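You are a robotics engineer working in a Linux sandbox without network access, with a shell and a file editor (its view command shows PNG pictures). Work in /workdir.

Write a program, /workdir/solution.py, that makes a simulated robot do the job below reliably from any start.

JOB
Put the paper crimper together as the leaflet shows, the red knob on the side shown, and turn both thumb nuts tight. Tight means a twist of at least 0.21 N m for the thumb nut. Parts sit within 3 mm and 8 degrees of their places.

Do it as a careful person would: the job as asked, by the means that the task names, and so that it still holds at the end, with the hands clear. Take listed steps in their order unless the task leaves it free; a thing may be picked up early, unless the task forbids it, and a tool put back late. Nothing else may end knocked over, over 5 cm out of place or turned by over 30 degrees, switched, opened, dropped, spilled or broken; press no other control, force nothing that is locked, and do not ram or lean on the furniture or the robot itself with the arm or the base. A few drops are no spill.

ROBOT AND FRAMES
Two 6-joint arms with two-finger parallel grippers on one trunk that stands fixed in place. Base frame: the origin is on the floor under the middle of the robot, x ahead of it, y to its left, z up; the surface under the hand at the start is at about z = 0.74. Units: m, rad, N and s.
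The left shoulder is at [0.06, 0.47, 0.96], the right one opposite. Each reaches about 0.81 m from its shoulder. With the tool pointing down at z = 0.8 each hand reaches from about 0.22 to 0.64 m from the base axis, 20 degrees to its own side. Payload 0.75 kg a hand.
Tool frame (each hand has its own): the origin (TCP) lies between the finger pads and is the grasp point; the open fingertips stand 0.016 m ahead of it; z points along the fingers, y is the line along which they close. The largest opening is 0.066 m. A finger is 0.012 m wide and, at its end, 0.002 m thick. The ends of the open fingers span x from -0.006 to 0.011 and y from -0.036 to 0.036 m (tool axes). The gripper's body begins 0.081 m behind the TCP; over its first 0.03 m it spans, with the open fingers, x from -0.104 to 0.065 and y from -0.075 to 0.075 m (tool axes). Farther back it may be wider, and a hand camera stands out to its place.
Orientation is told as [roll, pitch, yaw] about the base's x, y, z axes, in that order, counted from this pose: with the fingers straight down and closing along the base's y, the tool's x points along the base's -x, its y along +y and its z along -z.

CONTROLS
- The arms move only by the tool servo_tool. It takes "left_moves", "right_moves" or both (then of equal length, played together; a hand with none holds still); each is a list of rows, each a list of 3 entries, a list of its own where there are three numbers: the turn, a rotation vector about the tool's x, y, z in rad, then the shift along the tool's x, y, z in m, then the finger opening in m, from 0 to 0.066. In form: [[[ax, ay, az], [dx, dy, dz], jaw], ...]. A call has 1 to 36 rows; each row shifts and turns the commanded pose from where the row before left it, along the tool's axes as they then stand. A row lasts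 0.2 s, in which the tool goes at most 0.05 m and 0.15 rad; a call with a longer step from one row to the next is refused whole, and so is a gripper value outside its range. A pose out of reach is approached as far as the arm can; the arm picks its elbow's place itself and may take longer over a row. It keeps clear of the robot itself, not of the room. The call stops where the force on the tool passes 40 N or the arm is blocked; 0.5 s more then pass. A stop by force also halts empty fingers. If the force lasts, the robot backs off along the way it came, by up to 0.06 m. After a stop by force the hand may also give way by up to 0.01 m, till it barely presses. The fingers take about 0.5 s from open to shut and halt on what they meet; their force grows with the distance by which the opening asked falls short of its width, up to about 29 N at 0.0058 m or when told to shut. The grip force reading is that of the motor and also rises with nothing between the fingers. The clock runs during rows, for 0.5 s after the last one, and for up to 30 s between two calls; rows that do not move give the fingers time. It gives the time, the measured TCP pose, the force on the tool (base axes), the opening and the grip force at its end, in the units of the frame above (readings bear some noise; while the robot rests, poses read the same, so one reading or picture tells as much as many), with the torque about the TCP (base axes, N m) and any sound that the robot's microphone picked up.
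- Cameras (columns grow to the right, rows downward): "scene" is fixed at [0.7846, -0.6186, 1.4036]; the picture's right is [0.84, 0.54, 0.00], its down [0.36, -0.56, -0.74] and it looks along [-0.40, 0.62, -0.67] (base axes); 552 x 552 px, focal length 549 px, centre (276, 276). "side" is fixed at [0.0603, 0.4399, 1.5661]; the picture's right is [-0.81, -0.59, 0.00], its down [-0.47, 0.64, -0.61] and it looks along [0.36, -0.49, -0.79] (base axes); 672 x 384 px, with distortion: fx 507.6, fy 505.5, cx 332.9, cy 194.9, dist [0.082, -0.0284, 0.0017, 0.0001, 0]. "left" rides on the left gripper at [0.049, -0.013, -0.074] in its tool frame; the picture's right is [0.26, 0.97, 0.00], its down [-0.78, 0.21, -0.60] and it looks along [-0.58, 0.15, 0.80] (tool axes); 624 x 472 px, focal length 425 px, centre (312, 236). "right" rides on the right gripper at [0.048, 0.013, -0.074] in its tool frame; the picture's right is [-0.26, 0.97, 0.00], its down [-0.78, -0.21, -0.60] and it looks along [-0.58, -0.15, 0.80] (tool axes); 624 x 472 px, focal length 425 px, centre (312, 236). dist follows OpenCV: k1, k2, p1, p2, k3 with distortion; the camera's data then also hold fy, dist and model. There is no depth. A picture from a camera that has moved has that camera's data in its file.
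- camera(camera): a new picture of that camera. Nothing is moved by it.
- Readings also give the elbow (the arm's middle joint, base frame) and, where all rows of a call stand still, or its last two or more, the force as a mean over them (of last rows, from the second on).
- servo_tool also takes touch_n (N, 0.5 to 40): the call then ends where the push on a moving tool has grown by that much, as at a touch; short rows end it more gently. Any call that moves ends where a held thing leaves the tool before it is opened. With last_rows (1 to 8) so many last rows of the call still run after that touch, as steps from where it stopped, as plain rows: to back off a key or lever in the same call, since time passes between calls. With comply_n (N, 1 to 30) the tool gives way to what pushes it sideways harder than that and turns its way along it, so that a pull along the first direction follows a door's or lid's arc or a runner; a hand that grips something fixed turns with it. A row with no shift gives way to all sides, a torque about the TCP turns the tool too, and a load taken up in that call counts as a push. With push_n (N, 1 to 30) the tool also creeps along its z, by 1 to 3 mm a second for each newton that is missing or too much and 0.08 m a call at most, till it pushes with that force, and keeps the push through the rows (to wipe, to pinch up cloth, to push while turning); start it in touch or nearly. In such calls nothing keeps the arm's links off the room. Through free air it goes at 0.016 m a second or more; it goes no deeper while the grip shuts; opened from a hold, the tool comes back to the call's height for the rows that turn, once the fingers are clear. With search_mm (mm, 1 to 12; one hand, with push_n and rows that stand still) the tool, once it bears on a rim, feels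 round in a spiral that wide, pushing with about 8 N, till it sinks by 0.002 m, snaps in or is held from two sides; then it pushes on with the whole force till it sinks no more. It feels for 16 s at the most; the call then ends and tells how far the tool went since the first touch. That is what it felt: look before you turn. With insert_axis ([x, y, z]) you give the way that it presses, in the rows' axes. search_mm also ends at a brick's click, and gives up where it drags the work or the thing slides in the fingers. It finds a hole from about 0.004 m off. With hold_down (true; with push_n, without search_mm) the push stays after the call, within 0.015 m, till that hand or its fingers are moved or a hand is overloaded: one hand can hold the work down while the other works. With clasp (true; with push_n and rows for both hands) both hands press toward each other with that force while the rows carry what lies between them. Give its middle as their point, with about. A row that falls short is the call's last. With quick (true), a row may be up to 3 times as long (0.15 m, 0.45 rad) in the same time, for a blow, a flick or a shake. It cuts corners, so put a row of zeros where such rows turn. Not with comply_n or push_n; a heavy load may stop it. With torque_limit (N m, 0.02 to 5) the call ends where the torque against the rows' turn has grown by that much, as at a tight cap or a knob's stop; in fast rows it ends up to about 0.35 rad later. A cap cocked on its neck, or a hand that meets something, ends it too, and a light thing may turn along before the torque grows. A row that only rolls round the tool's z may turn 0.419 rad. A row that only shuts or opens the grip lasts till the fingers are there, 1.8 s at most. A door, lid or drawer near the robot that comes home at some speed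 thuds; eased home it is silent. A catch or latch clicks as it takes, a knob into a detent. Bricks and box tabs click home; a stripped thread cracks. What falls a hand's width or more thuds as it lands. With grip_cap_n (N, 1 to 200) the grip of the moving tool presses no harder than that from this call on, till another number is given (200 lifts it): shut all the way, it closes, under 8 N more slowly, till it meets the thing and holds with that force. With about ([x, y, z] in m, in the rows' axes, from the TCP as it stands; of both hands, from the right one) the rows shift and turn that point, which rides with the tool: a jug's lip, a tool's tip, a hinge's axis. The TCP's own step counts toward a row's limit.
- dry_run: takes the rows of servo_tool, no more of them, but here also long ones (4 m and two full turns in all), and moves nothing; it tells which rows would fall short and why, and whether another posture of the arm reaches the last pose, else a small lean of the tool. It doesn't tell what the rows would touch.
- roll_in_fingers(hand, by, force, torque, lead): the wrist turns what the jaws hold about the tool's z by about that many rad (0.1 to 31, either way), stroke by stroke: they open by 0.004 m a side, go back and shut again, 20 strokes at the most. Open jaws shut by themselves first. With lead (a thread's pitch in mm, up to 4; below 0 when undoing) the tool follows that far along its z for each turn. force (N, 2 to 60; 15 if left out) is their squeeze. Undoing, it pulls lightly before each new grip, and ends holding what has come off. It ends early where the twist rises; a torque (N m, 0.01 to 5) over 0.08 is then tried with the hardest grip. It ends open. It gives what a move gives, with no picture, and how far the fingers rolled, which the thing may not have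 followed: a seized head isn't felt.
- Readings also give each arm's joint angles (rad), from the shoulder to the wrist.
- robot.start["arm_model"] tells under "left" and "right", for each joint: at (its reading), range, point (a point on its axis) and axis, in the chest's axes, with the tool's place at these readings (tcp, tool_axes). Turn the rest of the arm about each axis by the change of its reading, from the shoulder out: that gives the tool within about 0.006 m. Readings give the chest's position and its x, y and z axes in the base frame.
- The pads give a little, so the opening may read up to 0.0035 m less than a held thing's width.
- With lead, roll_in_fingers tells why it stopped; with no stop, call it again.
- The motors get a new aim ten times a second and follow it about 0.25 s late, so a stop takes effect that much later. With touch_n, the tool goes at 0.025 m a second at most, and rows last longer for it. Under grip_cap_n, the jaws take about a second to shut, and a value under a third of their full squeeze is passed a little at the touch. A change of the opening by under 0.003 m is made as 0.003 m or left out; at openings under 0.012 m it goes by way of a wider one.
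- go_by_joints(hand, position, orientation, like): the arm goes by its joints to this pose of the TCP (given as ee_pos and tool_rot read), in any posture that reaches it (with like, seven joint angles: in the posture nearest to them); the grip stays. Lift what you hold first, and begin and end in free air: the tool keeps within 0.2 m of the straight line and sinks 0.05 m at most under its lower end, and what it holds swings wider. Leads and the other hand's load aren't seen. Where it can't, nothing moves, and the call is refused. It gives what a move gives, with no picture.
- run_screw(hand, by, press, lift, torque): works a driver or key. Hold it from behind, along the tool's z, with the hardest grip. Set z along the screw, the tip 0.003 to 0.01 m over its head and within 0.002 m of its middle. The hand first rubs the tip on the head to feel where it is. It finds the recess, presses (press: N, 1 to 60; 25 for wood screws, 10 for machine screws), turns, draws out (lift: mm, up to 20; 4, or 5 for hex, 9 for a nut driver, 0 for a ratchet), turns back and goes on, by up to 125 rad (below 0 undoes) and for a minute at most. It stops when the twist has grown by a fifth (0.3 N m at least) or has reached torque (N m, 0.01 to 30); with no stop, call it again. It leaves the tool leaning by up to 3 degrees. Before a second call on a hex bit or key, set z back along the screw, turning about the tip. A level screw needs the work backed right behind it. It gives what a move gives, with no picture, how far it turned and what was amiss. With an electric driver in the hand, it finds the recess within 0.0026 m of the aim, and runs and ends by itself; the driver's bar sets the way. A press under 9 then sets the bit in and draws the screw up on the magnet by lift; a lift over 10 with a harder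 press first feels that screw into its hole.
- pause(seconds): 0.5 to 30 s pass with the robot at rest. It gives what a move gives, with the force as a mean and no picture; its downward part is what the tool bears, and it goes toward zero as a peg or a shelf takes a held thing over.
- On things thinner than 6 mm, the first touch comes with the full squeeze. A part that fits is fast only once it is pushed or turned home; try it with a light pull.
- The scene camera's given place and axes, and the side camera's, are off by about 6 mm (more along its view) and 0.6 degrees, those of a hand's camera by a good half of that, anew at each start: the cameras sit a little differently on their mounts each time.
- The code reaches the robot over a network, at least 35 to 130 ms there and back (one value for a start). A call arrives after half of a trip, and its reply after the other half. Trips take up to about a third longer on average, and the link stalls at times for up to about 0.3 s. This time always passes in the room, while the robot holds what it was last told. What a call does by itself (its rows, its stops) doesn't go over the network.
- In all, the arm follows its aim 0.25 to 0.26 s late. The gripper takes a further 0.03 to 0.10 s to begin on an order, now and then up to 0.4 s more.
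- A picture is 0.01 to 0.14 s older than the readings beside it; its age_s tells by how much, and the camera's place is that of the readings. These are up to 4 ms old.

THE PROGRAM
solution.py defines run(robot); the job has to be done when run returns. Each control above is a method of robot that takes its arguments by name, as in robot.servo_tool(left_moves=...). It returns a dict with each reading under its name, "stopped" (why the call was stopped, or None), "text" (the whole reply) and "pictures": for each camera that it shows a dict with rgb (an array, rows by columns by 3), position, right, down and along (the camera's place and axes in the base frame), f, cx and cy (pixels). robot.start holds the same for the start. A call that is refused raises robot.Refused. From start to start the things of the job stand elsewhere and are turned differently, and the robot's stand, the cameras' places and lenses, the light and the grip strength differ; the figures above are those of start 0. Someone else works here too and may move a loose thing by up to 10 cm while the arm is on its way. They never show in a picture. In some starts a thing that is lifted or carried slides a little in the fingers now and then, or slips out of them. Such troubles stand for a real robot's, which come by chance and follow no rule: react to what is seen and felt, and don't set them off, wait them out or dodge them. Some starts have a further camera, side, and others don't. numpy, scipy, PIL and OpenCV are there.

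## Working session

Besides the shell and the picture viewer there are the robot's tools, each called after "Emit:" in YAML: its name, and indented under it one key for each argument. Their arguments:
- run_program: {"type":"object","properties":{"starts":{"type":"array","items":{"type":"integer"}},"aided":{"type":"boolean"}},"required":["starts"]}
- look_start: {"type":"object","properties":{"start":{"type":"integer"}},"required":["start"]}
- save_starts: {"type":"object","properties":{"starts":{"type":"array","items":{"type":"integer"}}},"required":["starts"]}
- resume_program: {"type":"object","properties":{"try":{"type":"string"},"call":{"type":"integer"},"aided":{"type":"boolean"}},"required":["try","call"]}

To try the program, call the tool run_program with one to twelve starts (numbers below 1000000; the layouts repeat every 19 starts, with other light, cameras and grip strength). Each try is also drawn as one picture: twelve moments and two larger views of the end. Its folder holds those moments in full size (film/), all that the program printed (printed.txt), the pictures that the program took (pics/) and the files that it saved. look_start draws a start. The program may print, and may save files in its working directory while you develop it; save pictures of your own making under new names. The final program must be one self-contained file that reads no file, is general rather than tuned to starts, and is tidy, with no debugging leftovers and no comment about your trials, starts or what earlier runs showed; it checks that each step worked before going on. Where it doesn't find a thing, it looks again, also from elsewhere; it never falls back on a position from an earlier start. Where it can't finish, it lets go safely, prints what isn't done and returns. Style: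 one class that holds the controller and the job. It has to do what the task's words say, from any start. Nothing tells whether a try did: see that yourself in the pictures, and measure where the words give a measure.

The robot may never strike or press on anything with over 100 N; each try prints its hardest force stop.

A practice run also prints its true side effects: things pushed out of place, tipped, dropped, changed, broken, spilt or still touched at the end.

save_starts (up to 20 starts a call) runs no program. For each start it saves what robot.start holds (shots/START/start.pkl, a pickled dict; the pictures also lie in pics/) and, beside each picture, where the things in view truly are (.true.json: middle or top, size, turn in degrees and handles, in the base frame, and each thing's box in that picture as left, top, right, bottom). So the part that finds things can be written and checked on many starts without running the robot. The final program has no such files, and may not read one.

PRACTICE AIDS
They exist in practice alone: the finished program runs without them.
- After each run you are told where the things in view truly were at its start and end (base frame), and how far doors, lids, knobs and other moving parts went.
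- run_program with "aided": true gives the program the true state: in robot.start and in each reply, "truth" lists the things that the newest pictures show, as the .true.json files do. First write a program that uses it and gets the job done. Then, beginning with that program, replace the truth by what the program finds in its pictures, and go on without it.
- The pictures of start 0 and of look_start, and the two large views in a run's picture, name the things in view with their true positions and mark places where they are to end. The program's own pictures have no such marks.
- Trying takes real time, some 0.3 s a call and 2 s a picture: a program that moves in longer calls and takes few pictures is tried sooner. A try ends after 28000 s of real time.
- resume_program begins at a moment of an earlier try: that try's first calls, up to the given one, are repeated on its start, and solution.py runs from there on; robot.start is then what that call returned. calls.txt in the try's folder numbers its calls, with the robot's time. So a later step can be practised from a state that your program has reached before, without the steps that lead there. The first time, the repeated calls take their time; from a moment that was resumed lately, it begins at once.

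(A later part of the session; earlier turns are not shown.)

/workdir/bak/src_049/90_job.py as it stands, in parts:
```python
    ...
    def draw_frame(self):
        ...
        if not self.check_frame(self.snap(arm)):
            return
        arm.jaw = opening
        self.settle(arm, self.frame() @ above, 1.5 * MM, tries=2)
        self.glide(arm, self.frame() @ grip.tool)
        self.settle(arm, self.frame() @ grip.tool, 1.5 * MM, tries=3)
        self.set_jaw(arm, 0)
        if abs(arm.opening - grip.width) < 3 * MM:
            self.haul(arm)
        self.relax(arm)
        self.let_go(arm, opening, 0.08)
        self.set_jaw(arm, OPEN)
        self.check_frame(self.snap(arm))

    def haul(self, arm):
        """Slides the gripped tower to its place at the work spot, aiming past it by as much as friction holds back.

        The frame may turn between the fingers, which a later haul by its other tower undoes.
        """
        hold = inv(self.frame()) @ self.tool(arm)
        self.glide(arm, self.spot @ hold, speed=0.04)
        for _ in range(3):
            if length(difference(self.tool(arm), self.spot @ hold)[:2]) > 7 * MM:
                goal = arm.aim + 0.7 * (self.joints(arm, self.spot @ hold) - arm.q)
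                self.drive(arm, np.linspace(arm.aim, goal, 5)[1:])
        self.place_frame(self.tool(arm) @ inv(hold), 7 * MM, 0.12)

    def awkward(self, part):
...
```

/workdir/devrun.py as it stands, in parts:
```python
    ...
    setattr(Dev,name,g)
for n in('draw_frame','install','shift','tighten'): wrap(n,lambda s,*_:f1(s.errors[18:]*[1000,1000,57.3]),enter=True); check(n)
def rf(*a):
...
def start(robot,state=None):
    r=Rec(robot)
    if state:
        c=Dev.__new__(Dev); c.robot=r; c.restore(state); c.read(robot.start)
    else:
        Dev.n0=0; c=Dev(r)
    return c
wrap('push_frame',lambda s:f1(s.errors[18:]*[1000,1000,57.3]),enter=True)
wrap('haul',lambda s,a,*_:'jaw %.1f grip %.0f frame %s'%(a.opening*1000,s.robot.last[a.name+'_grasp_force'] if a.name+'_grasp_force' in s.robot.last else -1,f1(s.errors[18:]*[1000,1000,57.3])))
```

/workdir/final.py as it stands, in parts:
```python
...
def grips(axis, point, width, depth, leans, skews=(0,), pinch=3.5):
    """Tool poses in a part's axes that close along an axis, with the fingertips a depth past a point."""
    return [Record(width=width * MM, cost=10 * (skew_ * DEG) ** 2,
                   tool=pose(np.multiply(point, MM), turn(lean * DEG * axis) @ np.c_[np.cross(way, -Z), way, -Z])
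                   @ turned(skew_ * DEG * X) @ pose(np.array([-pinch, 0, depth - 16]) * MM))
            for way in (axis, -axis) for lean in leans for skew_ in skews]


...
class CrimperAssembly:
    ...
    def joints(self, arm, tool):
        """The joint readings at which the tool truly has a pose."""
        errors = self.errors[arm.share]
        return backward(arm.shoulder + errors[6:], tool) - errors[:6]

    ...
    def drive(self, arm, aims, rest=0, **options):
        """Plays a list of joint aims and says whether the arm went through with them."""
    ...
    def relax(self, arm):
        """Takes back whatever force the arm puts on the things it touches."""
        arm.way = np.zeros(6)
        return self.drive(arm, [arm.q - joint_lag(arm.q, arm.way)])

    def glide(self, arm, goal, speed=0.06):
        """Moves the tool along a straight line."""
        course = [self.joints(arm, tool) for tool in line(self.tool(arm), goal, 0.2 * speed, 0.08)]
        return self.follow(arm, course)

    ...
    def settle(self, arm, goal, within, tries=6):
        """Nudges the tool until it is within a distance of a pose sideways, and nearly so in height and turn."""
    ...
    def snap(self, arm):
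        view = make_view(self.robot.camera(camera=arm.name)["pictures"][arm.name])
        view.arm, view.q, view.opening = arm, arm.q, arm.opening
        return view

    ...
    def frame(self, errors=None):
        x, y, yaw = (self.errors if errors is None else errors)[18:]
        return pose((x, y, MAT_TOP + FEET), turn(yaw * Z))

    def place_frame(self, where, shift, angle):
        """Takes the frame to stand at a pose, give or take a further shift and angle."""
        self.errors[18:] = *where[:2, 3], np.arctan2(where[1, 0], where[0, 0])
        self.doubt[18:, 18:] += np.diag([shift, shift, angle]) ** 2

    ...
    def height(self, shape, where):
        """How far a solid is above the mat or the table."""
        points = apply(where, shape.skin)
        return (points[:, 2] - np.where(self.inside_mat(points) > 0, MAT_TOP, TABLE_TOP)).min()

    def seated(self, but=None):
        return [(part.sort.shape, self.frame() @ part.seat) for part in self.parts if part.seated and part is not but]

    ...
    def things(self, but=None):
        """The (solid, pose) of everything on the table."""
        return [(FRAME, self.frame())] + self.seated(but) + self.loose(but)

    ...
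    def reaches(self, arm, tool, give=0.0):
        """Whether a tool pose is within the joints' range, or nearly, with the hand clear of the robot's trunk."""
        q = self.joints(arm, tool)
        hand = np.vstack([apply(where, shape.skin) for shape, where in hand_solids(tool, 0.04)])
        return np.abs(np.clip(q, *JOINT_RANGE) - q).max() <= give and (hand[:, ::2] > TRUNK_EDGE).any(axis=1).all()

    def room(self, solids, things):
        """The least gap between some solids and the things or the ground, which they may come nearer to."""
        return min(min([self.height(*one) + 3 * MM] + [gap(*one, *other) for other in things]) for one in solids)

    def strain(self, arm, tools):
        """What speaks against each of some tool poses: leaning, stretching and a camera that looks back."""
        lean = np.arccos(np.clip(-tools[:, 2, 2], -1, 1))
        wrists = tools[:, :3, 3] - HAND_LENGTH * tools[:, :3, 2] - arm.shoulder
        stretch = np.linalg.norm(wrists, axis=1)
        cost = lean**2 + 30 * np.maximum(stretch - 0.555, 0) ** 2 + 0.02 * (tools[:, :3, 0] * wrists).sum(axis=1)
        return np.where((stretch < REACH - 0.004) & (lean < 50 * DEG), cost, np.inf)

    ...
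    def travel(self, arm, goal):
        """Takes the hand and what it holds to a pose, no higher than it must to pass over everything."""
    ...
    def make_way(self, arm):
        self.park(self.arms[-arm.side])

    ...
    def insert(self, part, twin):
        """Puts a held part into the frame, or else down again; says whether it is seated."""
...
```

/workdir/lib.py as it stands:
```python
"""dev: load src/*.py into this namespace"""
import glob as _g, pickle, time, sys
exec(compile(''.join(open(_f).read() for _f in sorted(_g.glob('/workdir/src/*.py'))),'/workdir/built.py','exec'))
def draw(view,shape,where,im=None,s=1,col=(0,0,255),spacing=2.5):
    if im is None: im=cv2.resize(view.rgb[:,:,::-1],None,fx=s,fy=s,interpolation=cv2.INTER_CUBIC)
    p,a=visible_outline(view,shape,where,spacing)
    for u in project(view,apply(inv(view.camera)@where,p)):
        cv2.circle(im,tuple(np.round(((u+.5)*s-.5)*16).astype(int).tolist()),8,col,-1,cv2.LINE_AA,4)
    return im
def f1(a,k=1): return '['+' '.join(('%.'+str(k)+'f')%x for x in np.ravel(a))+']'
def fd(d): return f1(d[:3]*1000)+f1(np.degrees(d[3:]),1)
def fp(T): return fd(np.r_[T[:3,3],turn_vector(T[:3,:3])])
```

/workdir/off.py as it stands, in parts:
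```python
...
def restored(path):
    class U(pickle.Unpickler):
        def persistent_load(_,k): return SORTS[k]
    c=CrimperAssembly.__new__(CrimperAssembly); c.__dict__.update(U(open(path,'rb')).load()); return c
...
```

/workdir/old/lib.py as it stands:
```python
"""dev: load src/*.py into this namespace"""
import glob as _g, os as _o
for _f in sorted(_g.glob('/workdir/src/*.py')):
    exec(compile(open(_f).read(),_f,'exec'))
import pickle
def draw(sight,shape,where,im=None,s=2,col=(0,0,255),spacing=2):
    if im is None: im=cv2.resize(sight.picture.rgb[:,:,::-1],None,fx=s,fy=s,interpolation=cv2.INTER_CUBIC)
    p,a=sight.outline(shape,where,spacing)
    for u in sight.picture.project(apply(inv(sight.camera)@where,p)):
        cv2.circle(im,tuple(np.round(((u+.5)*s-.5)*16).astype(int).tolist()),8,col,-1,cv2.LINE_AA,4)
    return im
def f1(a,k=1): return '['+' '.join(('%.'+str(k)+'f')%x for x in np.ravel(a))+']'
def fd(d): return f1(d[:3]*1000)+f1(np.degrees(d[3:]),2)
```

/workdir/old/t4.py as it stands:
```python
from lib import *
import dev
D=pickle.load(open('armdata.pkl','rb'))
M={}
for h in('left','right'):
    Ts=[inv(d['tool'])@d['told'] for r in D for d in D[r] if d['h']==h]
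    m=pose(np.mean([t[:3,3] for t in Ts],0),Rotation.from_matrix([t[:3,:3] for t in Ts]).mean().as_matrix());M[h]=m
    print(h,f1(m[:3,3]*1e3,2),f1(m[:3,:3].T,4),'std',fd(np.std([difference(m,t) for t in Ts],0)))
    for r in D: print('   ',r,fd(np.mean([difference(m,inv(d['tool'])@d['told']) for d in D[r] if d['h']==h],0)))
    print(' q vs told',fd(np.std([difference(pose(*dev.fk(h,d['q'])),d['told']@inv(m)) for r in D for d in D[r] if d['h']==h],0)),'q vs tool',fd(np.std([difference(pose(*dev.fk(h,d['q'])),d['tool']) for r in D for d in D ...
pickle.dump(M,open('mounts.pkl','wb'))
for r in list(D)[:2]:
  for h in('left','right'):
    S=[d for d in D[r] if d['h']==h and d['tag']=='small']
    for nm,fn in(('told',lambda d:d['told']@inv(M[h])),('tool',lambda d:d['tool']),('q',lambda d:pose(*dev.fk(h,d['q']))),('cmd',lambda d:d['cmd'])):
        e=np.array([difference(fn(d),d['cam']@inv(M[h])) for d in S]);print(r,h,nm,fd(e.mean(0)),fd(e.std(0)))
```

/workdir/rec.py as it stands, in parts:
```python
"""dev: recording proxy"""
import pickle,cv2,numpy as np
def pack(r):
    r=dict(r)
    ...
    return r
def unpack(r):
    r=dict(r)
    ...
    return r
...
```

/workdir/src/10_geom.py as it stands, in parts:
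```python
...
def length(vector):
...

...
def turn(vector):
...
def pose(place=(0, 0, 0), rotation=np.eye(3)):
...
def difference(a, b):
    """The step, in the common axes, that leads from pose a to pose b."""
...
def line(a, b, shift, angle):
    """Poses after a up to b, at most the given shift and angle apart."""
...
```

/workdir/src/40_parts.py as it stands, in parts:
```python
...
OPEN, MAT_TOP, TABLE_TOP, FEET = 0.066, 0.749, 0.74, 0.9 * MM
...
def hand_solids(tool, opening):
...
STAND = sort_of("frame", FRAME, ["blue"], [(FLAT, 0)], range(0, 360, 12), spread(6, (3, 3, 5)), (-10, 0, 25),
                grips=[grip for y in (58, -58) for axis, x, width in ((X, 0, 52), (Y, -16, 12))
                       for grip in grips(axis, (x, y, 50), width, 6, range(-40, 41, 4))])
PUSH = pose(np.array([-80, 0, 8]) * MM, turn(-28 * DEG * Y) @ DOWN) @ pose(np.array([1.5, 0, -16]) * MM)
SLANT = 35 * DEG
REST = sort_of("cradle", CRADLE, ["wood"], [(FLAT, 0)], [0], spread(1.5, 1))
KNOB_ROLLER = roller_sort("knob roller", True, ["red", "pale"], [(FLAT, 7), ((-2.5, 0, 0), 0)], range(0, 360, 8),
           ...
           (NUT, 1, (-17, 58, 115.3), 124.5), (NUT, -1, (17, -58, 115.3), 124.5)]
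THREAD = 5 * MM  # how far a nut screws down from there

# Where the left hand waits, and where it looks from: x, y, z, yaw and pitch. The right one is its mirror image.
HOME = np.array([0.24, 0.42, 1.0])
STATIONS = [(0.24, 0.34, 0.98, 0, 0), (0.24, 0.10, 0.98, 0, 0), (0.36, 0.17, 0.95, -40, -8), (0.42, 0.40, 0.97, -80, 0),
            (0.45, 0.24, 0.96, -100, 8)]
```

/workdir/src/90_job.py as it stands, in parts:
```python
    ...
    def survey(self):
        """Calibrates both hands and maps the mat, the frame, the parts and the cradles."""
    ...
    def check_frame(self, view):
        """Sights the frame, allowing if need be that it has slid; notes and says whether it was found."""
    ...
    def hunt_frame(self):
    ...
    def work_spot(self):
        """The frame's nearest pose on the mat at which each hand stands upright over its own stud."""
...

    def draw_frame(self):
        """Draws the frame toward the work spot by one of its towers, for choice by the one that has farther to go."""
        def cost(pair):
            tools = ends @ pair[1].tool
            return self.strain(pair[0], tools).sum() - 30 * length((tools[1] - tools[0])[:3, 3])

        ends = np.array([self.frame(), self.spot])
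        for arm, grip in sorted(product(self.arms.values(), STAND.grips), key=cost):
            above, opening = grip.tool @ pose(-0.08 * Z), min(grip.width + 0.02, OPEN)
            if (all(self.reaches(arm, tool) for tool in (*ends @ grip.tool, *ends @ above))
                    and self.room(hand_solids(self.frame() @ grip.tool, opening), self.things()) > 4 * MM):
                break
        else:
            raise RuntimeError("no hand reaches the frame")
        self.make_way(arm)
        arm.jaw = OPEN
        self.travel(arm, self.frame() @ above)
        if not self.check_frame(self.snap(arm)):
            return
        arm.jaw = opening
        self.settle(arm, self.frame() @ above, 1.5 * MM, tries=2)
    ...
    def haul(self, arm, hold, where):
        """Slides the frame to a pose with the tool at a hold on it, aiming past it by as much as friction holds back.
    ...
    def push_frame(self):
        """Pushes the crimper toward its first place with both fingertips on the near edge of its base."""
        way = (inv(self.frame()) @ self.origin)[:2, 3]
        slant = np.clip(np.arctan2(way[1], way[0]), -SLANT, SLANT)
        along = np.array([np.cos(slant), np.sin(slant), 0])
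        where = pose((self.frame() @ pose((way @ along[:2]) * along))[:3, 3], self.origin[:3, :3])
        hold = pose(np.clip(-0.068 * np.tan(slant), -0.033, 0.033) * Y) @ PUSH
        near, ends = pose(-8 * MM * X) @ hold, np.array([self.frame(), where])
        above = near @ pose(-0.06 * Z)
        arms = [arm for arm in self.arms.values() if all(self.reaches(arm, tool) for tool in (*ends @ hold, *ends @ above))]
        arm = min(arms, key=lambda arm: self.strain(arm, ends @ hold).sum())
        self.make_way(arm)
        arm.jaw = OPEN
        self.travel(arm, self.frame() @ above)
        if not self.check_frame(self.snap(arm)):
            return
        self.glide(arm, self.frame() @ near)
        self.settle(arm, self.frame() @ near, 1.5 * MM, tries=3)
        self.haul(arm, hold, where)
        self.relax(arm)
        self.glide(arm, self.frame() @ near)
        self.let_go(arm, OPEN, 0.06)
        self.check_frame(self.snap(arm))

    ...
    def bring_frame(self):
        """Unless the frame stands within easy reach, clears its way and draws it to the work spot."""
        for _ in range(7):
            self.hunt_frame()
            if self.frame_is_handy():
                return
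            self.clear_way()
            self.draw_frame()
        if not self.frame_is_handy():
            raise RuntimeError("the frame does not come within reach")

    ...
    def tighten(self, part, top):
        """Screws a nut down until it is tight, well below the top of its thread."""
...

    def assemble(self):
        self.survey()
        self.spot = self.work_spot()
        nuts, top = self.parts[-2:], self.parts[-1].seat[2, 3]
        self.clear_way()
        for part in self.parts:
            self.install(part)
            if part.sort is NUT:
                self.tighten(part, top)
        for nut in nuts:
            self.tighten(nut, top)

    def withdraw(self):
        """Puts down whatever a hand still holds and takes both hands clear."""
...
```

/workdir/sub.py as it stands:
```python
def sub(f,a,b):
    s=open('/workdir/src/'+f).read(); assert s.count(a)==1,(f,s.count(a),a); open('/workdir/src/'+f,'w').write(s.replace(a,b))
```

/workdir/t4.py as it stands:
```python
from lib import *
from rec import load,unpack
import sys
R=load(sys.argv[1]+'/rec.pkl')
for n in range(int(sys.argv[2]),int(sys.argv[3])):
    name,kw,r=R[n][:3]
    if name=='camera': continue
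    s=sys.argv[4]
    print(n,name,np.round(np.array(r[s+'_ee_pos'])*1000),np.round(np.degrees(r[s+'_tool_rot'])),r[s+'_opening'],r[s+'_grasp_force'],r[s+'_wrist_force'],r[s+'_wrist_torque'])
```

```bash
cd /workdir; cat runs/052_start149/log.txt | cut -c1-150; ./py t4.py runs/052_start149 0 15 right | cut -c1-170; ./py t4.py runs/052_start149 0 15 left | cut -c1-170 | head -12
```

```text
 596   972 >push_frame
 598   976  travel l [298 -37 824] -> True [1.1 0.8 -1.2][0.1 -0.0 -0.1]
 599   976  sight_frame  -> m0.83 n382 [0.6 1.7 -0.8][0.1 0.1 0.4] 
 600   978  glide l [326 -37 771] -> True [0.7 -1.0 -0.7][0.3 0.1 -0.1]
 600   978  settle l [326 -37 771] 0.0015 -> True [0.7 -1.0 -0.7][0.3 0.1 -0.1]
 601   981   glide l [414 18 771] -> True [22.8 11.1 4.7][0.0 -1.3 1.8]
 603   984  haul l [-89 -33 21] [502 51 750] -> None jaw 66.0 grip 0 frame [499.3 47.9 -0.9]
 605   986  glide l [402 16 771] -> True [-0.3 1.4 0.3][-0.1 -0.1 -0.0]
 606   986   set_jaw l 0.0660 -> True 66.0
 607   988   glide l [374 15 825] -> True [0.4 0.3 -0.3][0.2 -0.0 -0.3]
 607   988  let_go l 0.0660 0.0600 -> None 
 608   988  sight_frame  -> None 
 608   988  sight_frame  -> None 
 608   988 push_frame -> None [499.3 47.9 -0.9]
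 609   993 travel l [240 420 1000] -> True [-1.5 -0.3 -0.9][-0.0 -0.2 -0.1]
0 start [ 239. -419.  998.] [0. 0. 0.] 0.0479 0.2 [-0.2, -0.4, -0.3] [0.06, 0.0, -0.01]
1 go_by_joints [ 239. -419.  998.] [0. 0. 0.] 0.0479 0.0 [0.4, -0.2, -0.3] [0.04, -0.02, 0.07]
2 servo_tool [ 239. -419.  998.] [0. 0. 0.] 0.0479 0.1 [0.3, 0.5, -0.1] [0.01, 0.01, -0.01]
4 servo_tool [ 239. -419.  998.] [0. 0. 0.] 0.0479 0.1 [0.2, -0.2, 0.9] [0.02, 0.0, 0.04]
5 servo_tool [ 239. -419.  998.] [0. 0. 0.] 0.0479 0.2 [-0.1, 0.4, -0.4] [0.06, -0.02, 0.0]
6 servo_tool [ 239. -419.  998.] [0. 0. 0.] 0.0479 0.2 [0.1, -0.4, 0.0] [0.01, 0.02, 0.0]
7 servo_tool [ 239. -419.  998.] [0. 0. 0.] 0.0479 0.0 [0.6, -0.8, 0.6] [0.0, 0.05, 0.04]
8 servo_tool [ 239. -419.  998.] [0. 0. 0.] 0.0479 0.1 [0.7, 0.3, 1.4] [-0.05, 0.14, -0.02]
9 servo_tool [ 239. -419.  998.] [0. 0. 0.] 0.0479 0.0 [1.4, -0.1, 1.4] [-0.03, 0.1, 0.0]
10 servo_tool [ 239. -419.  997.] [0. 0. 0.] 0.0479 0.0 [0.8, 0.5, 0.9] [-0.01, 0.12, 0.0]
11 servo_tool [ 239. -419.  997.] [0. 0. 0.] 0.0479 0.1 [1.0, -0.1, 0.3] [-0.04, 0.11, -0.01]
13 servo_tool [ 239. -419.  998.] [0. 0. 0.] 0.0479 0.1 [0.4, -0.3, 0.0] [0.05, -0.03, 0.05]
14 go_by_joints [ 239. -419.  998.] [0. 0. 0.] 0.0479 0.2 [-0.4, 0.0, -0.4] [0.01, -0.03, -0.03]
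0 start [409.  67. 911.] [ 2. -6. 37.] 0.0479 0.0 [-1.0, 1.4, -4.4] [-0.1, -0.13, -0.01]
1 go_by_joints [410.  66. 915.] [ 2. -6. 36.] 0.0479 0.1 [-0.4, 1.2, -3.8] [-0.1, -0.12, -0.02]
2 servo_tool [298. -38. 833.] [  4. -33.  -7.] 0.066 0.1 [0.5, -2.6, 2.5] [0.08, 0.05, 0.08]
4 servo_tool [326. -37. 778.] [  4. -33.  -7.] 0.066 0.1 [-4.0, 10.9, 2.3] [0.17, -0.01, 0.14]
5 servo_tool [390.   6. 771.] [  6. -31.  -9.] 0.066 0.0 [-9.8, -7.1, -3.8] [0.22, 0.1, -0.09]
6 servo_tool [399.  13. 772.] [  6. -31. -10.] 0.066 0.1 [-14.9, 3.8, -3.6] [0.02, 0.16, -0.32]
7 servo_tool [409.  16. 775.] [  6. -32.  -9.] 0.066 0.0 [-14.7, -4.9, -2.1] [0.17, 0.46, -0.43]
8 servo_tool [410.  17. 775.] [  6. -31.  -9.] 0.066 0.0 [-3.0, 6.6, -0.4] [-0.15, -0.02, -0.1]
9 servo_tool [401.  14. 776.] [  6. -32.  -9.] 0.066 0.1 [4.4, -9.5, -3.2] [0.12, 0.03, 0.11]
10 servo_tool [401.  14. 776.] [  6. -32.  -9.] 0.066 0.0 [4.9, -10.3, -4.0] [0.13, 0.04, 0.1]
11 servo_tool [374.  15. 830.] [  5. -32.  -8.] 0.066 0.0 [5.7, -8.6, -3.8] [-0.1, -0.04, -0.1]
13 servo_tool [239. 437. 999.] [ 7.  1. -3.] 0.066 0.0 [5.9, -2.2, 1.4] [-0.01, -0.19, -0.02]
```

View /workdir/runs/052_start149/film.png

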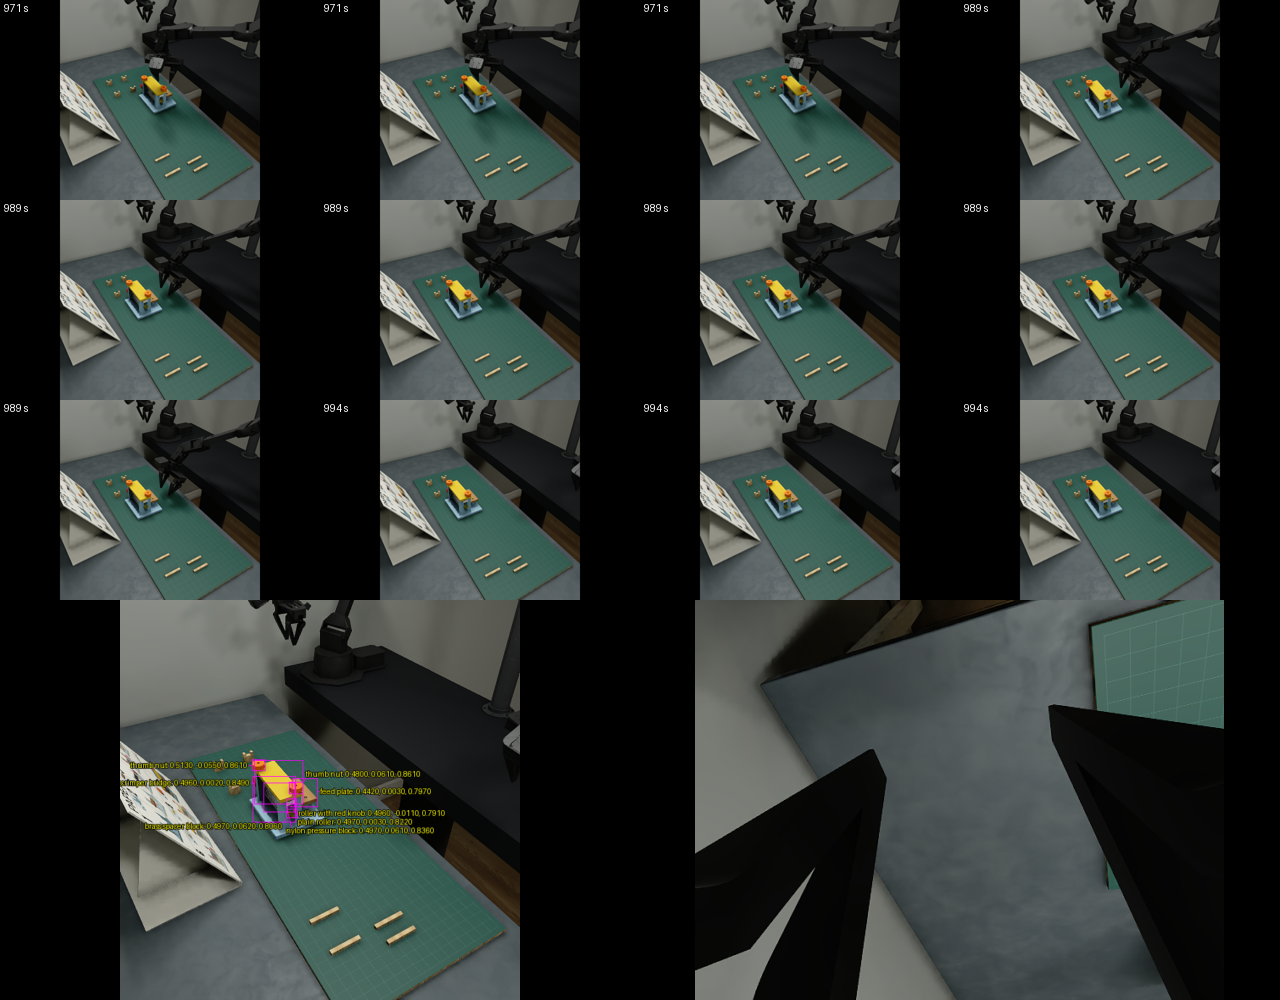

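```bash
cd /workdir; cp bak/src_049/90_job.py src/90_job.py; cat > e.py <<'E'
from sub import sub
sub('40_parts.py','''PUSH = pose(np.array([-80, 0, 8]) * MM, turn(-28 * DEG * Y) @ DOWN) @ pose(np.array([1.5, 0, -16]) * MM)
SLANT = 35 * DEG
''','''PUSH = pose(np.array([-80, 0, 8]) * MM, turn(-28 * DEG * Y) @ DOWN) @ pose(np.array([1.5, 0, -16]) * MM)
''')
sub('90_job.py','''    def draw_frame(self):
        """Draws the frame toward the work spot by one of its towers, for choice by the one that has farther to go."""''','''    def draw_frame(self, where):
        """Draws the frame toward a pose by one of its towers, for choice by the one that has farther to go."""''')
sub('90_job.py','''np.array([self.frame(), self.spot])
        for arm, grip''','''np.array([self.frame(), where])
        for arm, grip''')
sub('90_job.py','''                    and self.room(hand_solids(self.frame() @ grip.tool, opening), self.things()) > 4 * MM):
''','''                    and self.room(hand_solids(self.frame() @ grip.tool, opening), self.things()) > 4 * MM
                    and self.room(hand_solids(self.frame() @ grip.tool, grip.width), self.seated()) > 4 * MM):
''')
sub('90_job.py','''            self.haul(arm)
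''','''            self.haul(arm, where)
''')
sub('90_job.py','''    def haul(self, arm):
        """Slides the gripped tower to its place at the work spot, aiming past it by as much as friction holds back.

        The frame may turn between the fingers, which a later haul by its other tower undoes.
        """
        hold = inv(self.frame()) @ self.tool(arm)
        self.glide(arm, self.spot @ hold, speed=0.04)
        for _ in range(3):
            if length(difference(self.tool(arm), self.spot @ hold)[:2]) > 7 * MM:
                goal = arm.aim + 0.7 * (self.joints(arm, self.spot @ hold) - arm.q)
                self.drive(arm, np.linspace(arm.aim, goal, 5)[1:])
        self.place_frame(self.tool(arm) @ inv(hold), 7 * MM, 0.12)
''','''    def haul(self, arm, where):
        """Slides the frame by its gripped tower to a pose, aiming past it by as much as friction holds back.

        The frame may turn between the fingers, which a later haul by its other tower undoes.
        """
        hold = inv(self.frame()) @ self.tool(arm)
        self.glide(arm, where @ hold, speed=0.04)
        for _ in range(3):
            if length(difference(self.tool(arm), where @ hold)[:2]) > 7 * MM:
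                goal = arm.aim + 0.7 * (self.joints(arm, where @ hold) - arm.q)
                self.drive(arm, np.linspace(arm.aim, goal, 5)[1:])
        self.place_frame(self.tool(arm) @ inv(hold), 7 * MM, 0.12)

    def push_frame(self, where):
        """Pushes the frame ahead to a pose, step by step, with both fingertips on the near edge of its base."""
        near = pose(-8 * MM * X) @ PUSH
        above = near @ pose(-self.HOVER * Z)
        arm = min(self.arms.values(), key=lambda arm: self.strain(arm, np.array([self.frame(), where]) @ PUSH).sum())
        self.make_way(arm)
        arm.jaw = OPEN
        self.travel(arm, self.frame() @ above)
        if not self.check_frame(self.snap(arm)):
            return
        self.glide(arm, self.frame() @ near)
        self.settle(arm, self.frame() @ near, 1.5 * MM, tries=3)
        for tool in line(self.tool(arm), where @ PUSH, 0.01, 0.05):
            blocked = length(difference(self.tool(arm), tool)[:3]) > 0.03
            if blocked or not self.drive(arm, [arm.aim + 0.8 * (self.joints(arm, tool) - arm.q)]):
                break
        self.place_frame(self.tool(arm) @ inv(PUSH), 7 * MM, 0.12)
        self.relax(arm)
        self.glide(arm, self.frame() @ above)
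        self.check_frame(self.snap(arm))
''')
sub('90_job.py','''            self.draw_frame()
''','''            self.draw_frame(self.spot)
''')
sub('90_job.py','''    def assemble(self):
        self.survey()
        self.spot = self.work_spot()
''','''    def put_back(self, origin):
        """Slides the finished crimper back to where its frame stood, first sideways and then ahead."""
        for _ in range(5):
            self.hunt_frame()
            ahead, aside = difference(self.frame(), origin)[:2]
            if abs(aside) > 0.03:
                self.draw_frame(pose(-ahead * X) @ origin)
            elif ahead > 0.025:
                self.push_frame(pose(-aside * Y) @ origin)
            else:
                return
        raise RuntimeError("the crimper does not slide back to where its frame stood")

    def assemble(self):
        self.survey()
        origin, self.spot = self.frame(), self.work_spot()
''')
sub('90_job.py','''        for nut in nuts:
            self.tighten(nut, top)
''','''        for nut in nuts:
            self.tighten(nut, top)
        self.put_back(origin)
''')
E
./py e.py; ./build; sed -i "s/wrap('push_frame',lambda s:/wrap('push_frame',lambda s,*_:/" devrun.py; sed -i "s/for n in('draw_frame','install','shift','tighten')/for n in('draw_frame','install','shift','tighten','put_back')/" devrun.py
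cat > /tmp/g.py <<'E'
from off import *
import glob,sys
for st in ('runs/048_start149/state_596.pkl','runs/048_start153/state_574.pkl'):
    c=restored(st)
    for g in STAND.grips:
        t=c.frame()@g.tool
        r1=c.room(hand_solids(t,min(g.width+.02,OPEN)),c.things())
        if r1>0:
            print(f1(g.tool[:3,3]*1000,0),f1(g.tool[:3,0],2),f1(g.tool[:3,2],2),round(r1*1000,1),round(c.room(hand_solids(t,g.width),c.seated())*1000,1),[ (round(float(c.strain(a,t[None])[0]),2),bool(c.reaches(a,t))) for a in c.arms.values()])
    break
E
./py /tmp/g.py
```

```text
1598 lines
[0 62 60] [0.00 0.77 -0.64] [0.00 -0.64 -0.77] 4.9 4.1 [(0.48, True), (inf, False)]
[0 61 60] [0.00 0.81 -0.59] [0.00 -0.59 -0.81] 5.0 2.3 [(0.39, True), (inf, False)]
[0 60 60] [0.00 0.85 -0.53] [0.00 -0.53 -0.85] 5.1 0.8 [(0.31, True), (inf, False)]
[0 60 60] [0.00 0.88 -0.47] [0.00 -0.47 -0.88] 5.5 0.6 [(0.23, True), (inf, False)]
[0 59 61] [0.00 0.91 -0.41] [0.00 -0.41 -0.91] 5.7 0.6 [(0.17, True), (inf, False)]
[0 58 61] [0.00 0.94 -0.34] [0.00 -0.34 -0.94] 6.2 0.6 [(0.12, True), (inf, False)]
[0 57 61] [0.00 0.96 -0.28] [0.00 -0.28 -0.96] 5.9 0.7 [(0.07, True), (inf, False)]
[0 57 61] [0.00 0.98 -0.21] [0.00 -0.21 -0.98] 5.5 0.7 [(0.04, True), (inf, False)]
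[0 56 60] [0.00 0.99 -0.14] [0.00 -0.14 -0.99] 5.1 0.8 [(0.01, True), (inf, False)]
[0 55 60] [0.00 1.00 -0.07] [0.00 -0.07 -1.00] 4.8 0.8 [(-0.0, True), (inf, False)]
[0 54 60] [0.00 1.00 0.00] [0.00 0.00 -1.00] 4.4 0.8 [(-0.01, True), (inf, False)]
[0 54 60] [0.00 1.00 0.07] [0.00 0.07 -1.00] 3.8 0.8 [(0.0, True), (inf, False)]
[0 53 59] [0.00 0.99 0.14] [0.00 0.14 -0.99] 3.5 0.8 [(0.03, True), (inf, False)]
[0 52 59] [0.00 0.98 0.21] [0.00 0.21 -0.98] 3.2 0.7 [(0.07, True), (inf, False)]
[0 52 59] [0.00 0.96 0.28] [0.00 0.28 -0.96] 3.0 0.7 [(inf, False), (0.12, True)]
[0 67 55] [0.00 -0.77 0.64] [0.00 -0.64 -0.77] 4.5 4.5 [(0.49, True), (inf, False)]
[0 67 56] [0.00 -0.81 0.59] [0.00 -0.59 -0.81] 5.0 4.5 [(0.4, True), (inf, False)]
[0 66 57] [0.00 -0.85 0.53] [0.00 -0.53 -0.85] 4.6 3.5 [(0.32, True), (inf, False)]
[0 66 57] [0.00 -0.88 0.47] [0.00 -0.47 -0.88] 5.2 1.4 [(0.24, True), (inf, False)]
[0 65 58] [0.00 -0.91 0.41] [0.00 -0.41 -0.91] 5.2 0.7 [(0.18, True), (inf, False)]
[0 65 58] [0.00 -0.94 0.34] [0.00 -0.34 -0.94] 5.8 0.7 [(0.13, True), (inf, False)]
[0 64 59] [0.00 -0.96 0.28] [0.00 -0.28 -0.96] 6.1 0.7 [(0.09, True), (inf, False)]
[0 64 59] [0.00 -0.98 0.21] [0.00 -0.21 -0.98] 6.4 0.7 [(0.05, True), (inf, False)]
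[0 63 59] [0.00 -0.99 0.14] [0.00 -0.14 -0.99] 6.4 0.8 [(0.03, True), (inf, False)]
[0 62 60] [0.00 -1.00 0.07] [0.00 -0.07 -1.00] 6.2 0.8 [(0.01, True), (inf, False)]
[0 62 60] [0.00 -1.00 0.00] [0.00 0.00 -1.00] 5.8 0.8 [(0.01, True), (inf, False)]
[0 61 60] [0.00 -1.00 -0.07] [0.00 0.07 -1.00] 5.5 0.8 [(0.02, True), (inf, False)]
[0 60 60] [0.00 -0.99 -0.14] [0.00 0.14 -0.99] 5.2 0.8 [(0.04, True), (inf, False)]
[0 59 61] [0.00 -0.98 -0.21] [0.00 0.21 -0.98] 4.7 0.7 [(0.08, True), (inf, False)]
[0 59 61] [0.00 -0.96 -0.28] [0.00 0.28 -0.96] 4.1 0.7 [(inf, True), (inf, True)]
[0 -59 61] [0.00 0.96 -0.28] [0.00 -0.28 -0.96] 4.1 0.6 [(inf, False), (0.12, True)]
[0 -59 61] [0.00 0.98 -0.21] [0.00 -0.21 -0.98] 4.7 0.6 [(inf, False), (0.07, True)]
[0 -60 60] [0.00 0.99 -0.14] [0.00 -0.14 -0.99] 5.2 0.7 [(inf, False), (0.03, True)]
[0 -61 60] [0.00 1.00 -0.07] [0.00 -0.07 -1.00] 5.5 0.7 [(inf, False), (0.01, True)]
[0 -62 60] [0.00 1.00 0.00] [0.00 0.00 -1.00] 5.8 0.7 [(inf, False), (0.01, True)]
[0 -62 60] [0.00 1.00 0.07] [0.00 0.07 -1.00] 6.2 0.7 [(inf, False), (0.01, True)]
[0 -63 59] [0.00 0.99 0.14] [0.00 0.14 -0.99] 6.4 0.7 [(inf, False), (0.03, True)]
[0 -64 59] [0.00 0.98 0.21] [0.00 0.21 -0.98] 6.4 0.6 [(inf, False), (0.05, True)]
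[0 -64 59] [0.00 0.96 0.28] [0.00 0.28 -0.96] 6.1 0.6 [(inf, False), (0.08, True)]
[0 -65 58] [0.00 0.94 0.34] [0.00 0.34 -0.94] 5.8 0.6 [(inf, False), (0.13, True)]
[0 -65 58] [0.00 0.91 0.41] [0.00 0.41 -0.91] 5.2 0.7 [(inf, False), (0.18, True)]
[0 -66 57] [0.00 0.88 0.47] [0.00 0.47 -0.88] 5.2 1.4 [(inf, False), (0.24, True)]
[0 -66 57] [0.00 0.85 0.53] [0.00 0.53 -0.85] 4.6 3.5 [(inf, False), (0.32, True)]
[0 -67 56] [0.00 0.81 0.59] [0.00 0.59 -0.81] 5.0 4.5 [(inf, False), (0.4, True)]
[0 -67 55] [0.00 0.77 0.64] [0.00 0.64 -0.77] 4.5 4.5 [(inf, False), (0.49, True)]
[0 -52 59] [0.00 -0.96 0.28] [0.00 -0.28 -0.96] 3.0 0.6 [(inf, True), (inf, True)]
[0 -52 59] [0.00 -0.98 0.21] [0.00 -0.21 -0.98] 3.2 0.6 [(inf, False), (0.06, True)]
[0 -53 59] [0.00 -0.99 0.14] [0.00 -0.14 -0.99] 3.5 0.7 [(inf, False), (0.02, True)]
[0 -54 60] [0.00 -1.00 0.07] [0.00 -0.07 -1.00] 3.8 0.7 [(inf, False), (-0.0, True)]
[0 -54 60] [0.00 -1.00 0.00] [0.00 0.00 -1.00] 4.4 0.7 [(inf, False), (-0.01, True)]
[0 -55 60] [0.00 -1.00 -0.07] [0.00 0.07 -1.00] 4.8 0.7 [(inf, False), (-0.0, True)]
[0 -56 60] [0.00 -0.99 -0.14] [0.00 0.14 -0.99] 5.1 0.7 [(inf, False), (0.01, True)]
[0 -57 61] [0.00 -0.98 -0.21] [0.00 0.21 -0.98] 5.5 0.6 [(inf, False), (0.04, True)]
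[0 -57 61] [0.00 -0.96 -0.28] [0.00 0.28 -0.96] 5.9 0.6 [(inf, False), (0.07, True)]
[0 -58 61] [0.00 -0.94 -0.34] [0.00 0.34 -0.94] 6.2 0.5 [(inf, False), (0.12, True)]
[0 -59 61] [0.00 -0.91 -0.41] [0.00 0.41 -0.91] 5.7 0.4 [(inf, False), (0.17, True)]
[0 -60 60] [0.00 -0.88 -0.47] [0.00 0.47 -0.88] 5.5 0.4 [(inf, False), (0.23, True)]
[0 -60 60] [0.00 -0.85 -0.53] [0.00 0.53 -0.85] 5.1 0.7 [(inf, False), (0.31, True)]
[0 -61 60] [0.00 -0.81 -0.59] [0.00 0.59 -0.81] 5.0 2.3 [(inf, False), (0.39, True)]
[0 -62 60] [0.00 -0.77 -0.64] [0.00 0.64 -0.77] 4.9 4.1 [(inf, False), (0.48, True)]
```

```bash
cd /workdir; cat > /tmp/g.py <<'E'
from off import *
c=restored('runs/048_start149/state_596.pkl')
names=['frame']+[p.sort.name.split()[0] for p in c.parts]
for z in (34,42,50):
  for g in grips(X,(0,58,z),52,6,(-32,-36,-40,-44,-48)):
    t=c.frame()@g.tool
    out=[]
    for op in (OPEN,g.width):
        hs=hand_solids(t,op)
        gs=sorted((gap(*h,*o),'PFF'[i],n) for i,h in enumerate(hs) for n,o in zip(names,c.things()) if not(op<OPEN and n=='frame' and i))
        out.append(' '.join('%s-%s %.1f'%(a,n,v*1000) for v,a,n in gs[:3]))
    print(z,'cam out' if g.tool[1,0]>0 else 'cam in ',round(np.degrees(np.arccos(-t[2,2]))),'|',out[0],'|',out[1],'| h',round(min(c.height(*h) for h in hs)*1000),f1(c.joints(c.arms[1],t),2))
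E
./py /tmp/g.py
```

```text
34 cam out 32 | P-thumb 5.4 F-frame 6.5 F-frame 6.5 | F-thumb 2.7 F-bridge 5.2 F-bridge 5.2 | h 27 [-0.73 0.71 1.54 -0.61 0.68 1.41]
34 cam out 36 | F-feed 6.3 F-frame 6.5 F-frame 6.5 | F-thumb 4.8 F-bridge 5.2 F-bridge 5.2 | h 27 [-0.71 0.70 1.58 -0.76 0.65 1.56]
34 cam out 40 | F-feed 6.2 F-frame 6.5 F-frame 6.5 | F-bridge 5.2 F-bridge 5.2 F-feed 6.2 | h 27 [-0.70 0.71 1.62 -0.92 0.65 1.73]
34 cam out 44 | F-feed 6.3 F-frame 6.4 F-frame 6.4 | F-bridge 5.4 F-bridge 5.4 F-feed 6.3 | h 27 [-0.68 0.71 1.65 -1.08 0.66 1.89]
34 cam out 48 | F-frame 6.4 F-frame 6.4 F-feed 6.5 | F-feed 6.5 F-bridge 7.8 F-bridge 7.8 | h 27 [-0.66 0.72 1.68 -1.23 0.69 2.04]
34 cam in  32 | P-thumb -0.3 F-frame 6.5 F-frame 6.5 | P-thumb -0.3 F-bridge 5.3 F-bridge 5.3 | h 27 [-0.73 0.71 1.56 -0.63 0.67 -1.70]
34 cam in  36 | P-thumb 2.2 F-frame 6.5 F-frame 6.5 | P-thumb 2.2 F-bridge 5.3 F-bridge 5.3 | h 27 [-0.71 0.70 1.60 -0.78 0.65 -1.55]
34 cam in  40 | P-thumb 4.6 F-frame 6.5 F-frame 6.5 | P-thumb 4.6 F-bridge 5.6 F-bridge 5.6 | h 27 [-0.69 0.71 1.63 -0.94 0.65 -1.38]
34 cam in  44 | F-frame 6.4 F-frame 6.4 F-feed 6.7 | F-feed 6.7 P-thumb 7.2 F-bridge 9.2 | h 27 [-0.67 0.72 1.66 -1.10 0.66 -1.22]
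34 cam in  48 | F-frame 6.4 F-frame 6.4 F-feed 6.8 | F-feed 6.8 P-thumb 9.3 F-knob 10.6 | h 17 [-0.65 0.73 1.69 -1.24 0.69 -1.08]
42 cam out 32 | F-feed 5.6 F-frame 6.4 F-frame 6.4 | F-thumb 1.3 F-bridge 4.8 F-bridge 4.8 | h 35 [-0.73 0.69 1.54 -0.60 0.69 1.39]
42 cam out 36 | F-feed 5.4 F-frame 6.4 F-frame 6.4 | F-thumb 2.8 F-bridge 4.8 F-bridge 4.8 | h 35 [-0.71 0.69 1.58 -0.75 0.67 1.54]
42 cam out 40 | F-feed 5.1 F-frame 6.4 F-frame 6.4 | F-bridge 4.8 F-bridge 4.8 F-thumb 5.2 | h 35 [-0.70 0.69 1.62 -0.90 0.66 1.70]
42 cam out 44 | F-feed 4.7 F-frame 6.4 F-frame 6.4 | F-bridge 4.8 F-bridge 4.8 F-feed 5.6 | h 35 [-0.68 0.69 1.65 -1.06 0.67 1.86]
42 cam out 48 | F-feed 4.3 F-frame 6.4 F-frame 6.4 | F-feed 5.6 F-bridge 5.8 F-bridge 5.8 | h 35 [-0.66 0.70 1.68 -1.20 0.69 2.01]
42 cam in  32 | P-thumb 5.3 F-feed 5.6 F-frame 6.4 | F-thumb 3.9 F-bridge 5.0 F-bridge 5.0 | h 35 [-0.73 0.69 1.56 -0.61 0.68 -1.72]
42 cam in  36 | F-feed 5.4 F-frame 6.4 F-frame 6.4 | F-bridge 5.0 F-bridge 5.0 F-thumb 5.5 | h 35 [-0.71 0.69 1.60 -0.77 0.66 -1.57]
42 cam in  40 | F-feed 4.9 F-frame 6.4 F-frame 6.4 | F-bridge 5.2 F-bridge 5.2 F-feed 5.6 | h 35 [-0.69 0.69 1.63 -0.92 0.65 -1.41]
42 cam in  44 | F-feed 4.4 F-frame 6.4 F-frame 6.4 | F-feed 5.5 F-bridge 8.2 F-bridge 8.2 | h 35 [-0.67 0.70 1.66 -1.08 0.67 -1.25]
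42 cam in  48 | F-feed 4.3 F-frame 6.4 F-frame 6.4 | F-feed 5.6 F-knob 10.1 F-knob 10.1 | h 25 [-0.65 0.71 1.69 -1.22 0.69 -1.10]
50 cam out 32 | F-feed 5.1 F-frame 6.4 F-frame 6.4 | F-thumb 0.8 F-bridge 4.0 F-bridge 4.0 | h 43 [-0.73 0.68 1.54 -0.58 0.70 1.37]
50 cam out 36 | F-feed 5.0 F-frame 6.4 F-frame 6.4 | F-thumb 2.3 F-bridge 4.0 F-bridge 4.0 | h 43 [-0.71 0.67 1.58 -0.73 0.68 1.52]
50 cam out 40 | F-feed 4.9 F-frame 6.4 F-frame 6.4 | F-bridge 4.1 F-bridge 4.1 F-thumb 4.2 | h 43 [-0.70 0.67 1.62 -0.88 0.67 1.68]
50 cam out 44 | F-feed 4.4 F-frame 6.4 F-frame 6.4 | F-bridge 4.2 F-bridge 4.2 F-feed 5.6 | h 43 [-0.68 0.68 1.65 -1.04 0.67 1.83]
50 cam out 48 | F-feed 4.8 F-frame 6.5 F-frame 6.5 | F-bridge 4.2 F-bridge 4.2 F-feed 5.6 | h 43 [-0.66 0.68 1.68 -1.18 0.70 1.98]
50 cam in  32 | F-feed 4.6 F-frame 6.4 F-frame 6.4 | F-thumb 3.5 F-bridge 4.3 F-bridge 4.3 | h 43 [-0.73 0.67 1.56 -0.60 0.69 -1.74]
50 cam in  36 | F-feed 5.0 F-frame 6.4 F-frame 6.4 | F-bridge 4.5 F-bridge 4.5 F-thumb 5.0 | h 43 [-0.71 0.67 1.60 -0.75 0.67 -1.59]
50 cam in  40 | F-feed 4.5 F-frame 6.4 F-frame 6.4 | F-bridge 4.5 F-bridge 4.5 F-feed 5.6 | h 43 [-0.69 0.67 1.63 -0.90 0.66 -1.43]
50 cam in  44 | F-feed 4.3 F-frame 6.4 F-frame 6.4 | F-feed 5.5 F-bridge 6.3 F-bridge 6.3 | h 43 [-0.67 0.68 1.67 -1.06 0.67 -1.28]
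50 cam in  48 | F-feed 4.8 F-frame 6.5 F-frame 6.5 | F-feed 5.6 F-bridge 8.0 F-bridge 8.0 | h 33 [-0.65 0.69 1.69 -1.20 0.70 -1.13]
```

```bash
cd /workdir; cat > e.py <<'E'
from sub import sub
sub('40_parts.py','''PUSH = pose(np.array([-80, 0, 8]) * MM, turn(-28 * DEG * Y) @ DOWN) @ pose(np.array([1.5, 0, -16]) * MM)
''','')
sub('40_parts.py','''THREAD = 5 * MM  # how far a nut screws down from there
''','''THREAD = 5 * MM  # how far a nut screws down from there

# How the finished crimper is moved: to either side by a grip under that side's nut, and ahead by a push on its base.
PULLS = {side: grips(side * X, (0, 58 * side, 34), 52, 6, [-40])[:1] for side in (1, -1)}
PUSH = pose(np.array([-80, 0, 8]) * MM, turn(-28 * DEG * Y) @ DOWN) @ pose(np.array([1.5, 0, -16]) * MM)
''')
sub('90_job.py','''    def draw_frame(self, where):
        """Draws the frame toward a pose by one of its towers, for choice by the one that has farther to go."""''','''    def draw_frame(self, where, choice):
        """Draws the frame toward a pose by one of some grips on its towers, best by one that has farther to go."""''')
sub('90_job.py','product(self.arms.values(), STAND.grips)','product(self.arms.values(), choice)')
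sub('90_job.py','''self.things()) > 4 * MM
                    and self.room(hand_solids(self.frame() @ grip.tool, grip.width), self.seated()) > 4 * MM):
''','''self.things()) > 4 * MM):
''')
sub('90_job.py','self.draw_frame(self.spot)','self.draw_frame(self.spot, STAND.grips)')
sub('90_job.py','self.draw_frame(pose(-ahead * X) @ origin)','self.draw_frame(pose(-ahead * X) @ origin, PULLS[np.sign(aside)])')
E
./py e.py; ./build
cat > solution.py <<'E'
import sys; sys.path.insert(0,'/workdir')
from devrun import *
def run(robot):
    c=start(robot,'/workdir/runs/048_start149/state_596.pkl')
    c.put_back(pose((0.4855,0.075,MAT_TOP+FEET)))
    c.withdraw()
E
```

```text
1600 lines
```

Emit:
resume_program:
  try: "048_start149"
  call: 596

```text
start 149: the program ran to its end; ended at 1019 s after 31 calls; force stops 0; side effects: none; picture: runs/053_start149/film.png
truly, at the start (base frame, m): roller with red knob middle [0.469, -0.2, 0.777], turned -90.0 degrees; plain roller middle [0.554, -0.185, 0.777], turned -90.0 degrees; brass spacer block middle [0.423, -0.035, 0.758], turned 136.0 degrees; nylon pressure block middle [0.439, 0.289, 0.757], turned -12.0 degrees; brass spacer block middle [0.333, -0.048, 0.758], turned 135.0 degrees; nylon pressure block middle [0.357, 0.047, 0.757], turned -154.0 degrees; crimper bridge middle [0.55, 0.335, 0.761], turned -90.0 degrees; feed plate middle [0.455, 0.385, 0.762], turned -90.0 degrees; thumb nut middle [0.332, 0.427, 0.756], turned 61.0 degrees; thumb nut middle [0.312, -0.245, 0.756], turned -18.0 degrees; crimper frame middle [0.468, 0.075, 0.808], turned -90.0 degrees; crimper project board middle [0.45, 0.075, 0.759], turned -90.0 degrees; crimper leaflet middle [0.76, -0.055, 0.873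], turned -86.0 degrees
truly, at the end (base frame, m): roller with red knob middle [0.478, 0.065, 0.791], turned -89.0 degrees; plain roller middle [0.478, 0.08, 0.822], turned -89.0 degrees; brass spacer block middle [0.477, 0.138, 0.806], turned -89.0 degrees; nylon pressure block middle [0.478, 0.137, 0.836], turned 91.0 degrees; brass spacer block middle [0.478, 0.022, 0.806], turned 91.0 degrees; nylon pressure block middle [0.479, 0.022, 0.836], turned -89.0 degrees; crimper bridge middle [0.477, 0.079, 0.849], turned -90.0 degrees; feed plate middle [0.423, 0.079, 0.797], turned -89.0 degrees; thumb nut middle [0.46, 0.138, 0.861], turned -73.0 degrees; thumb nut middle [0.495, 0.022, 0.861], turned -62.0 degrees
```

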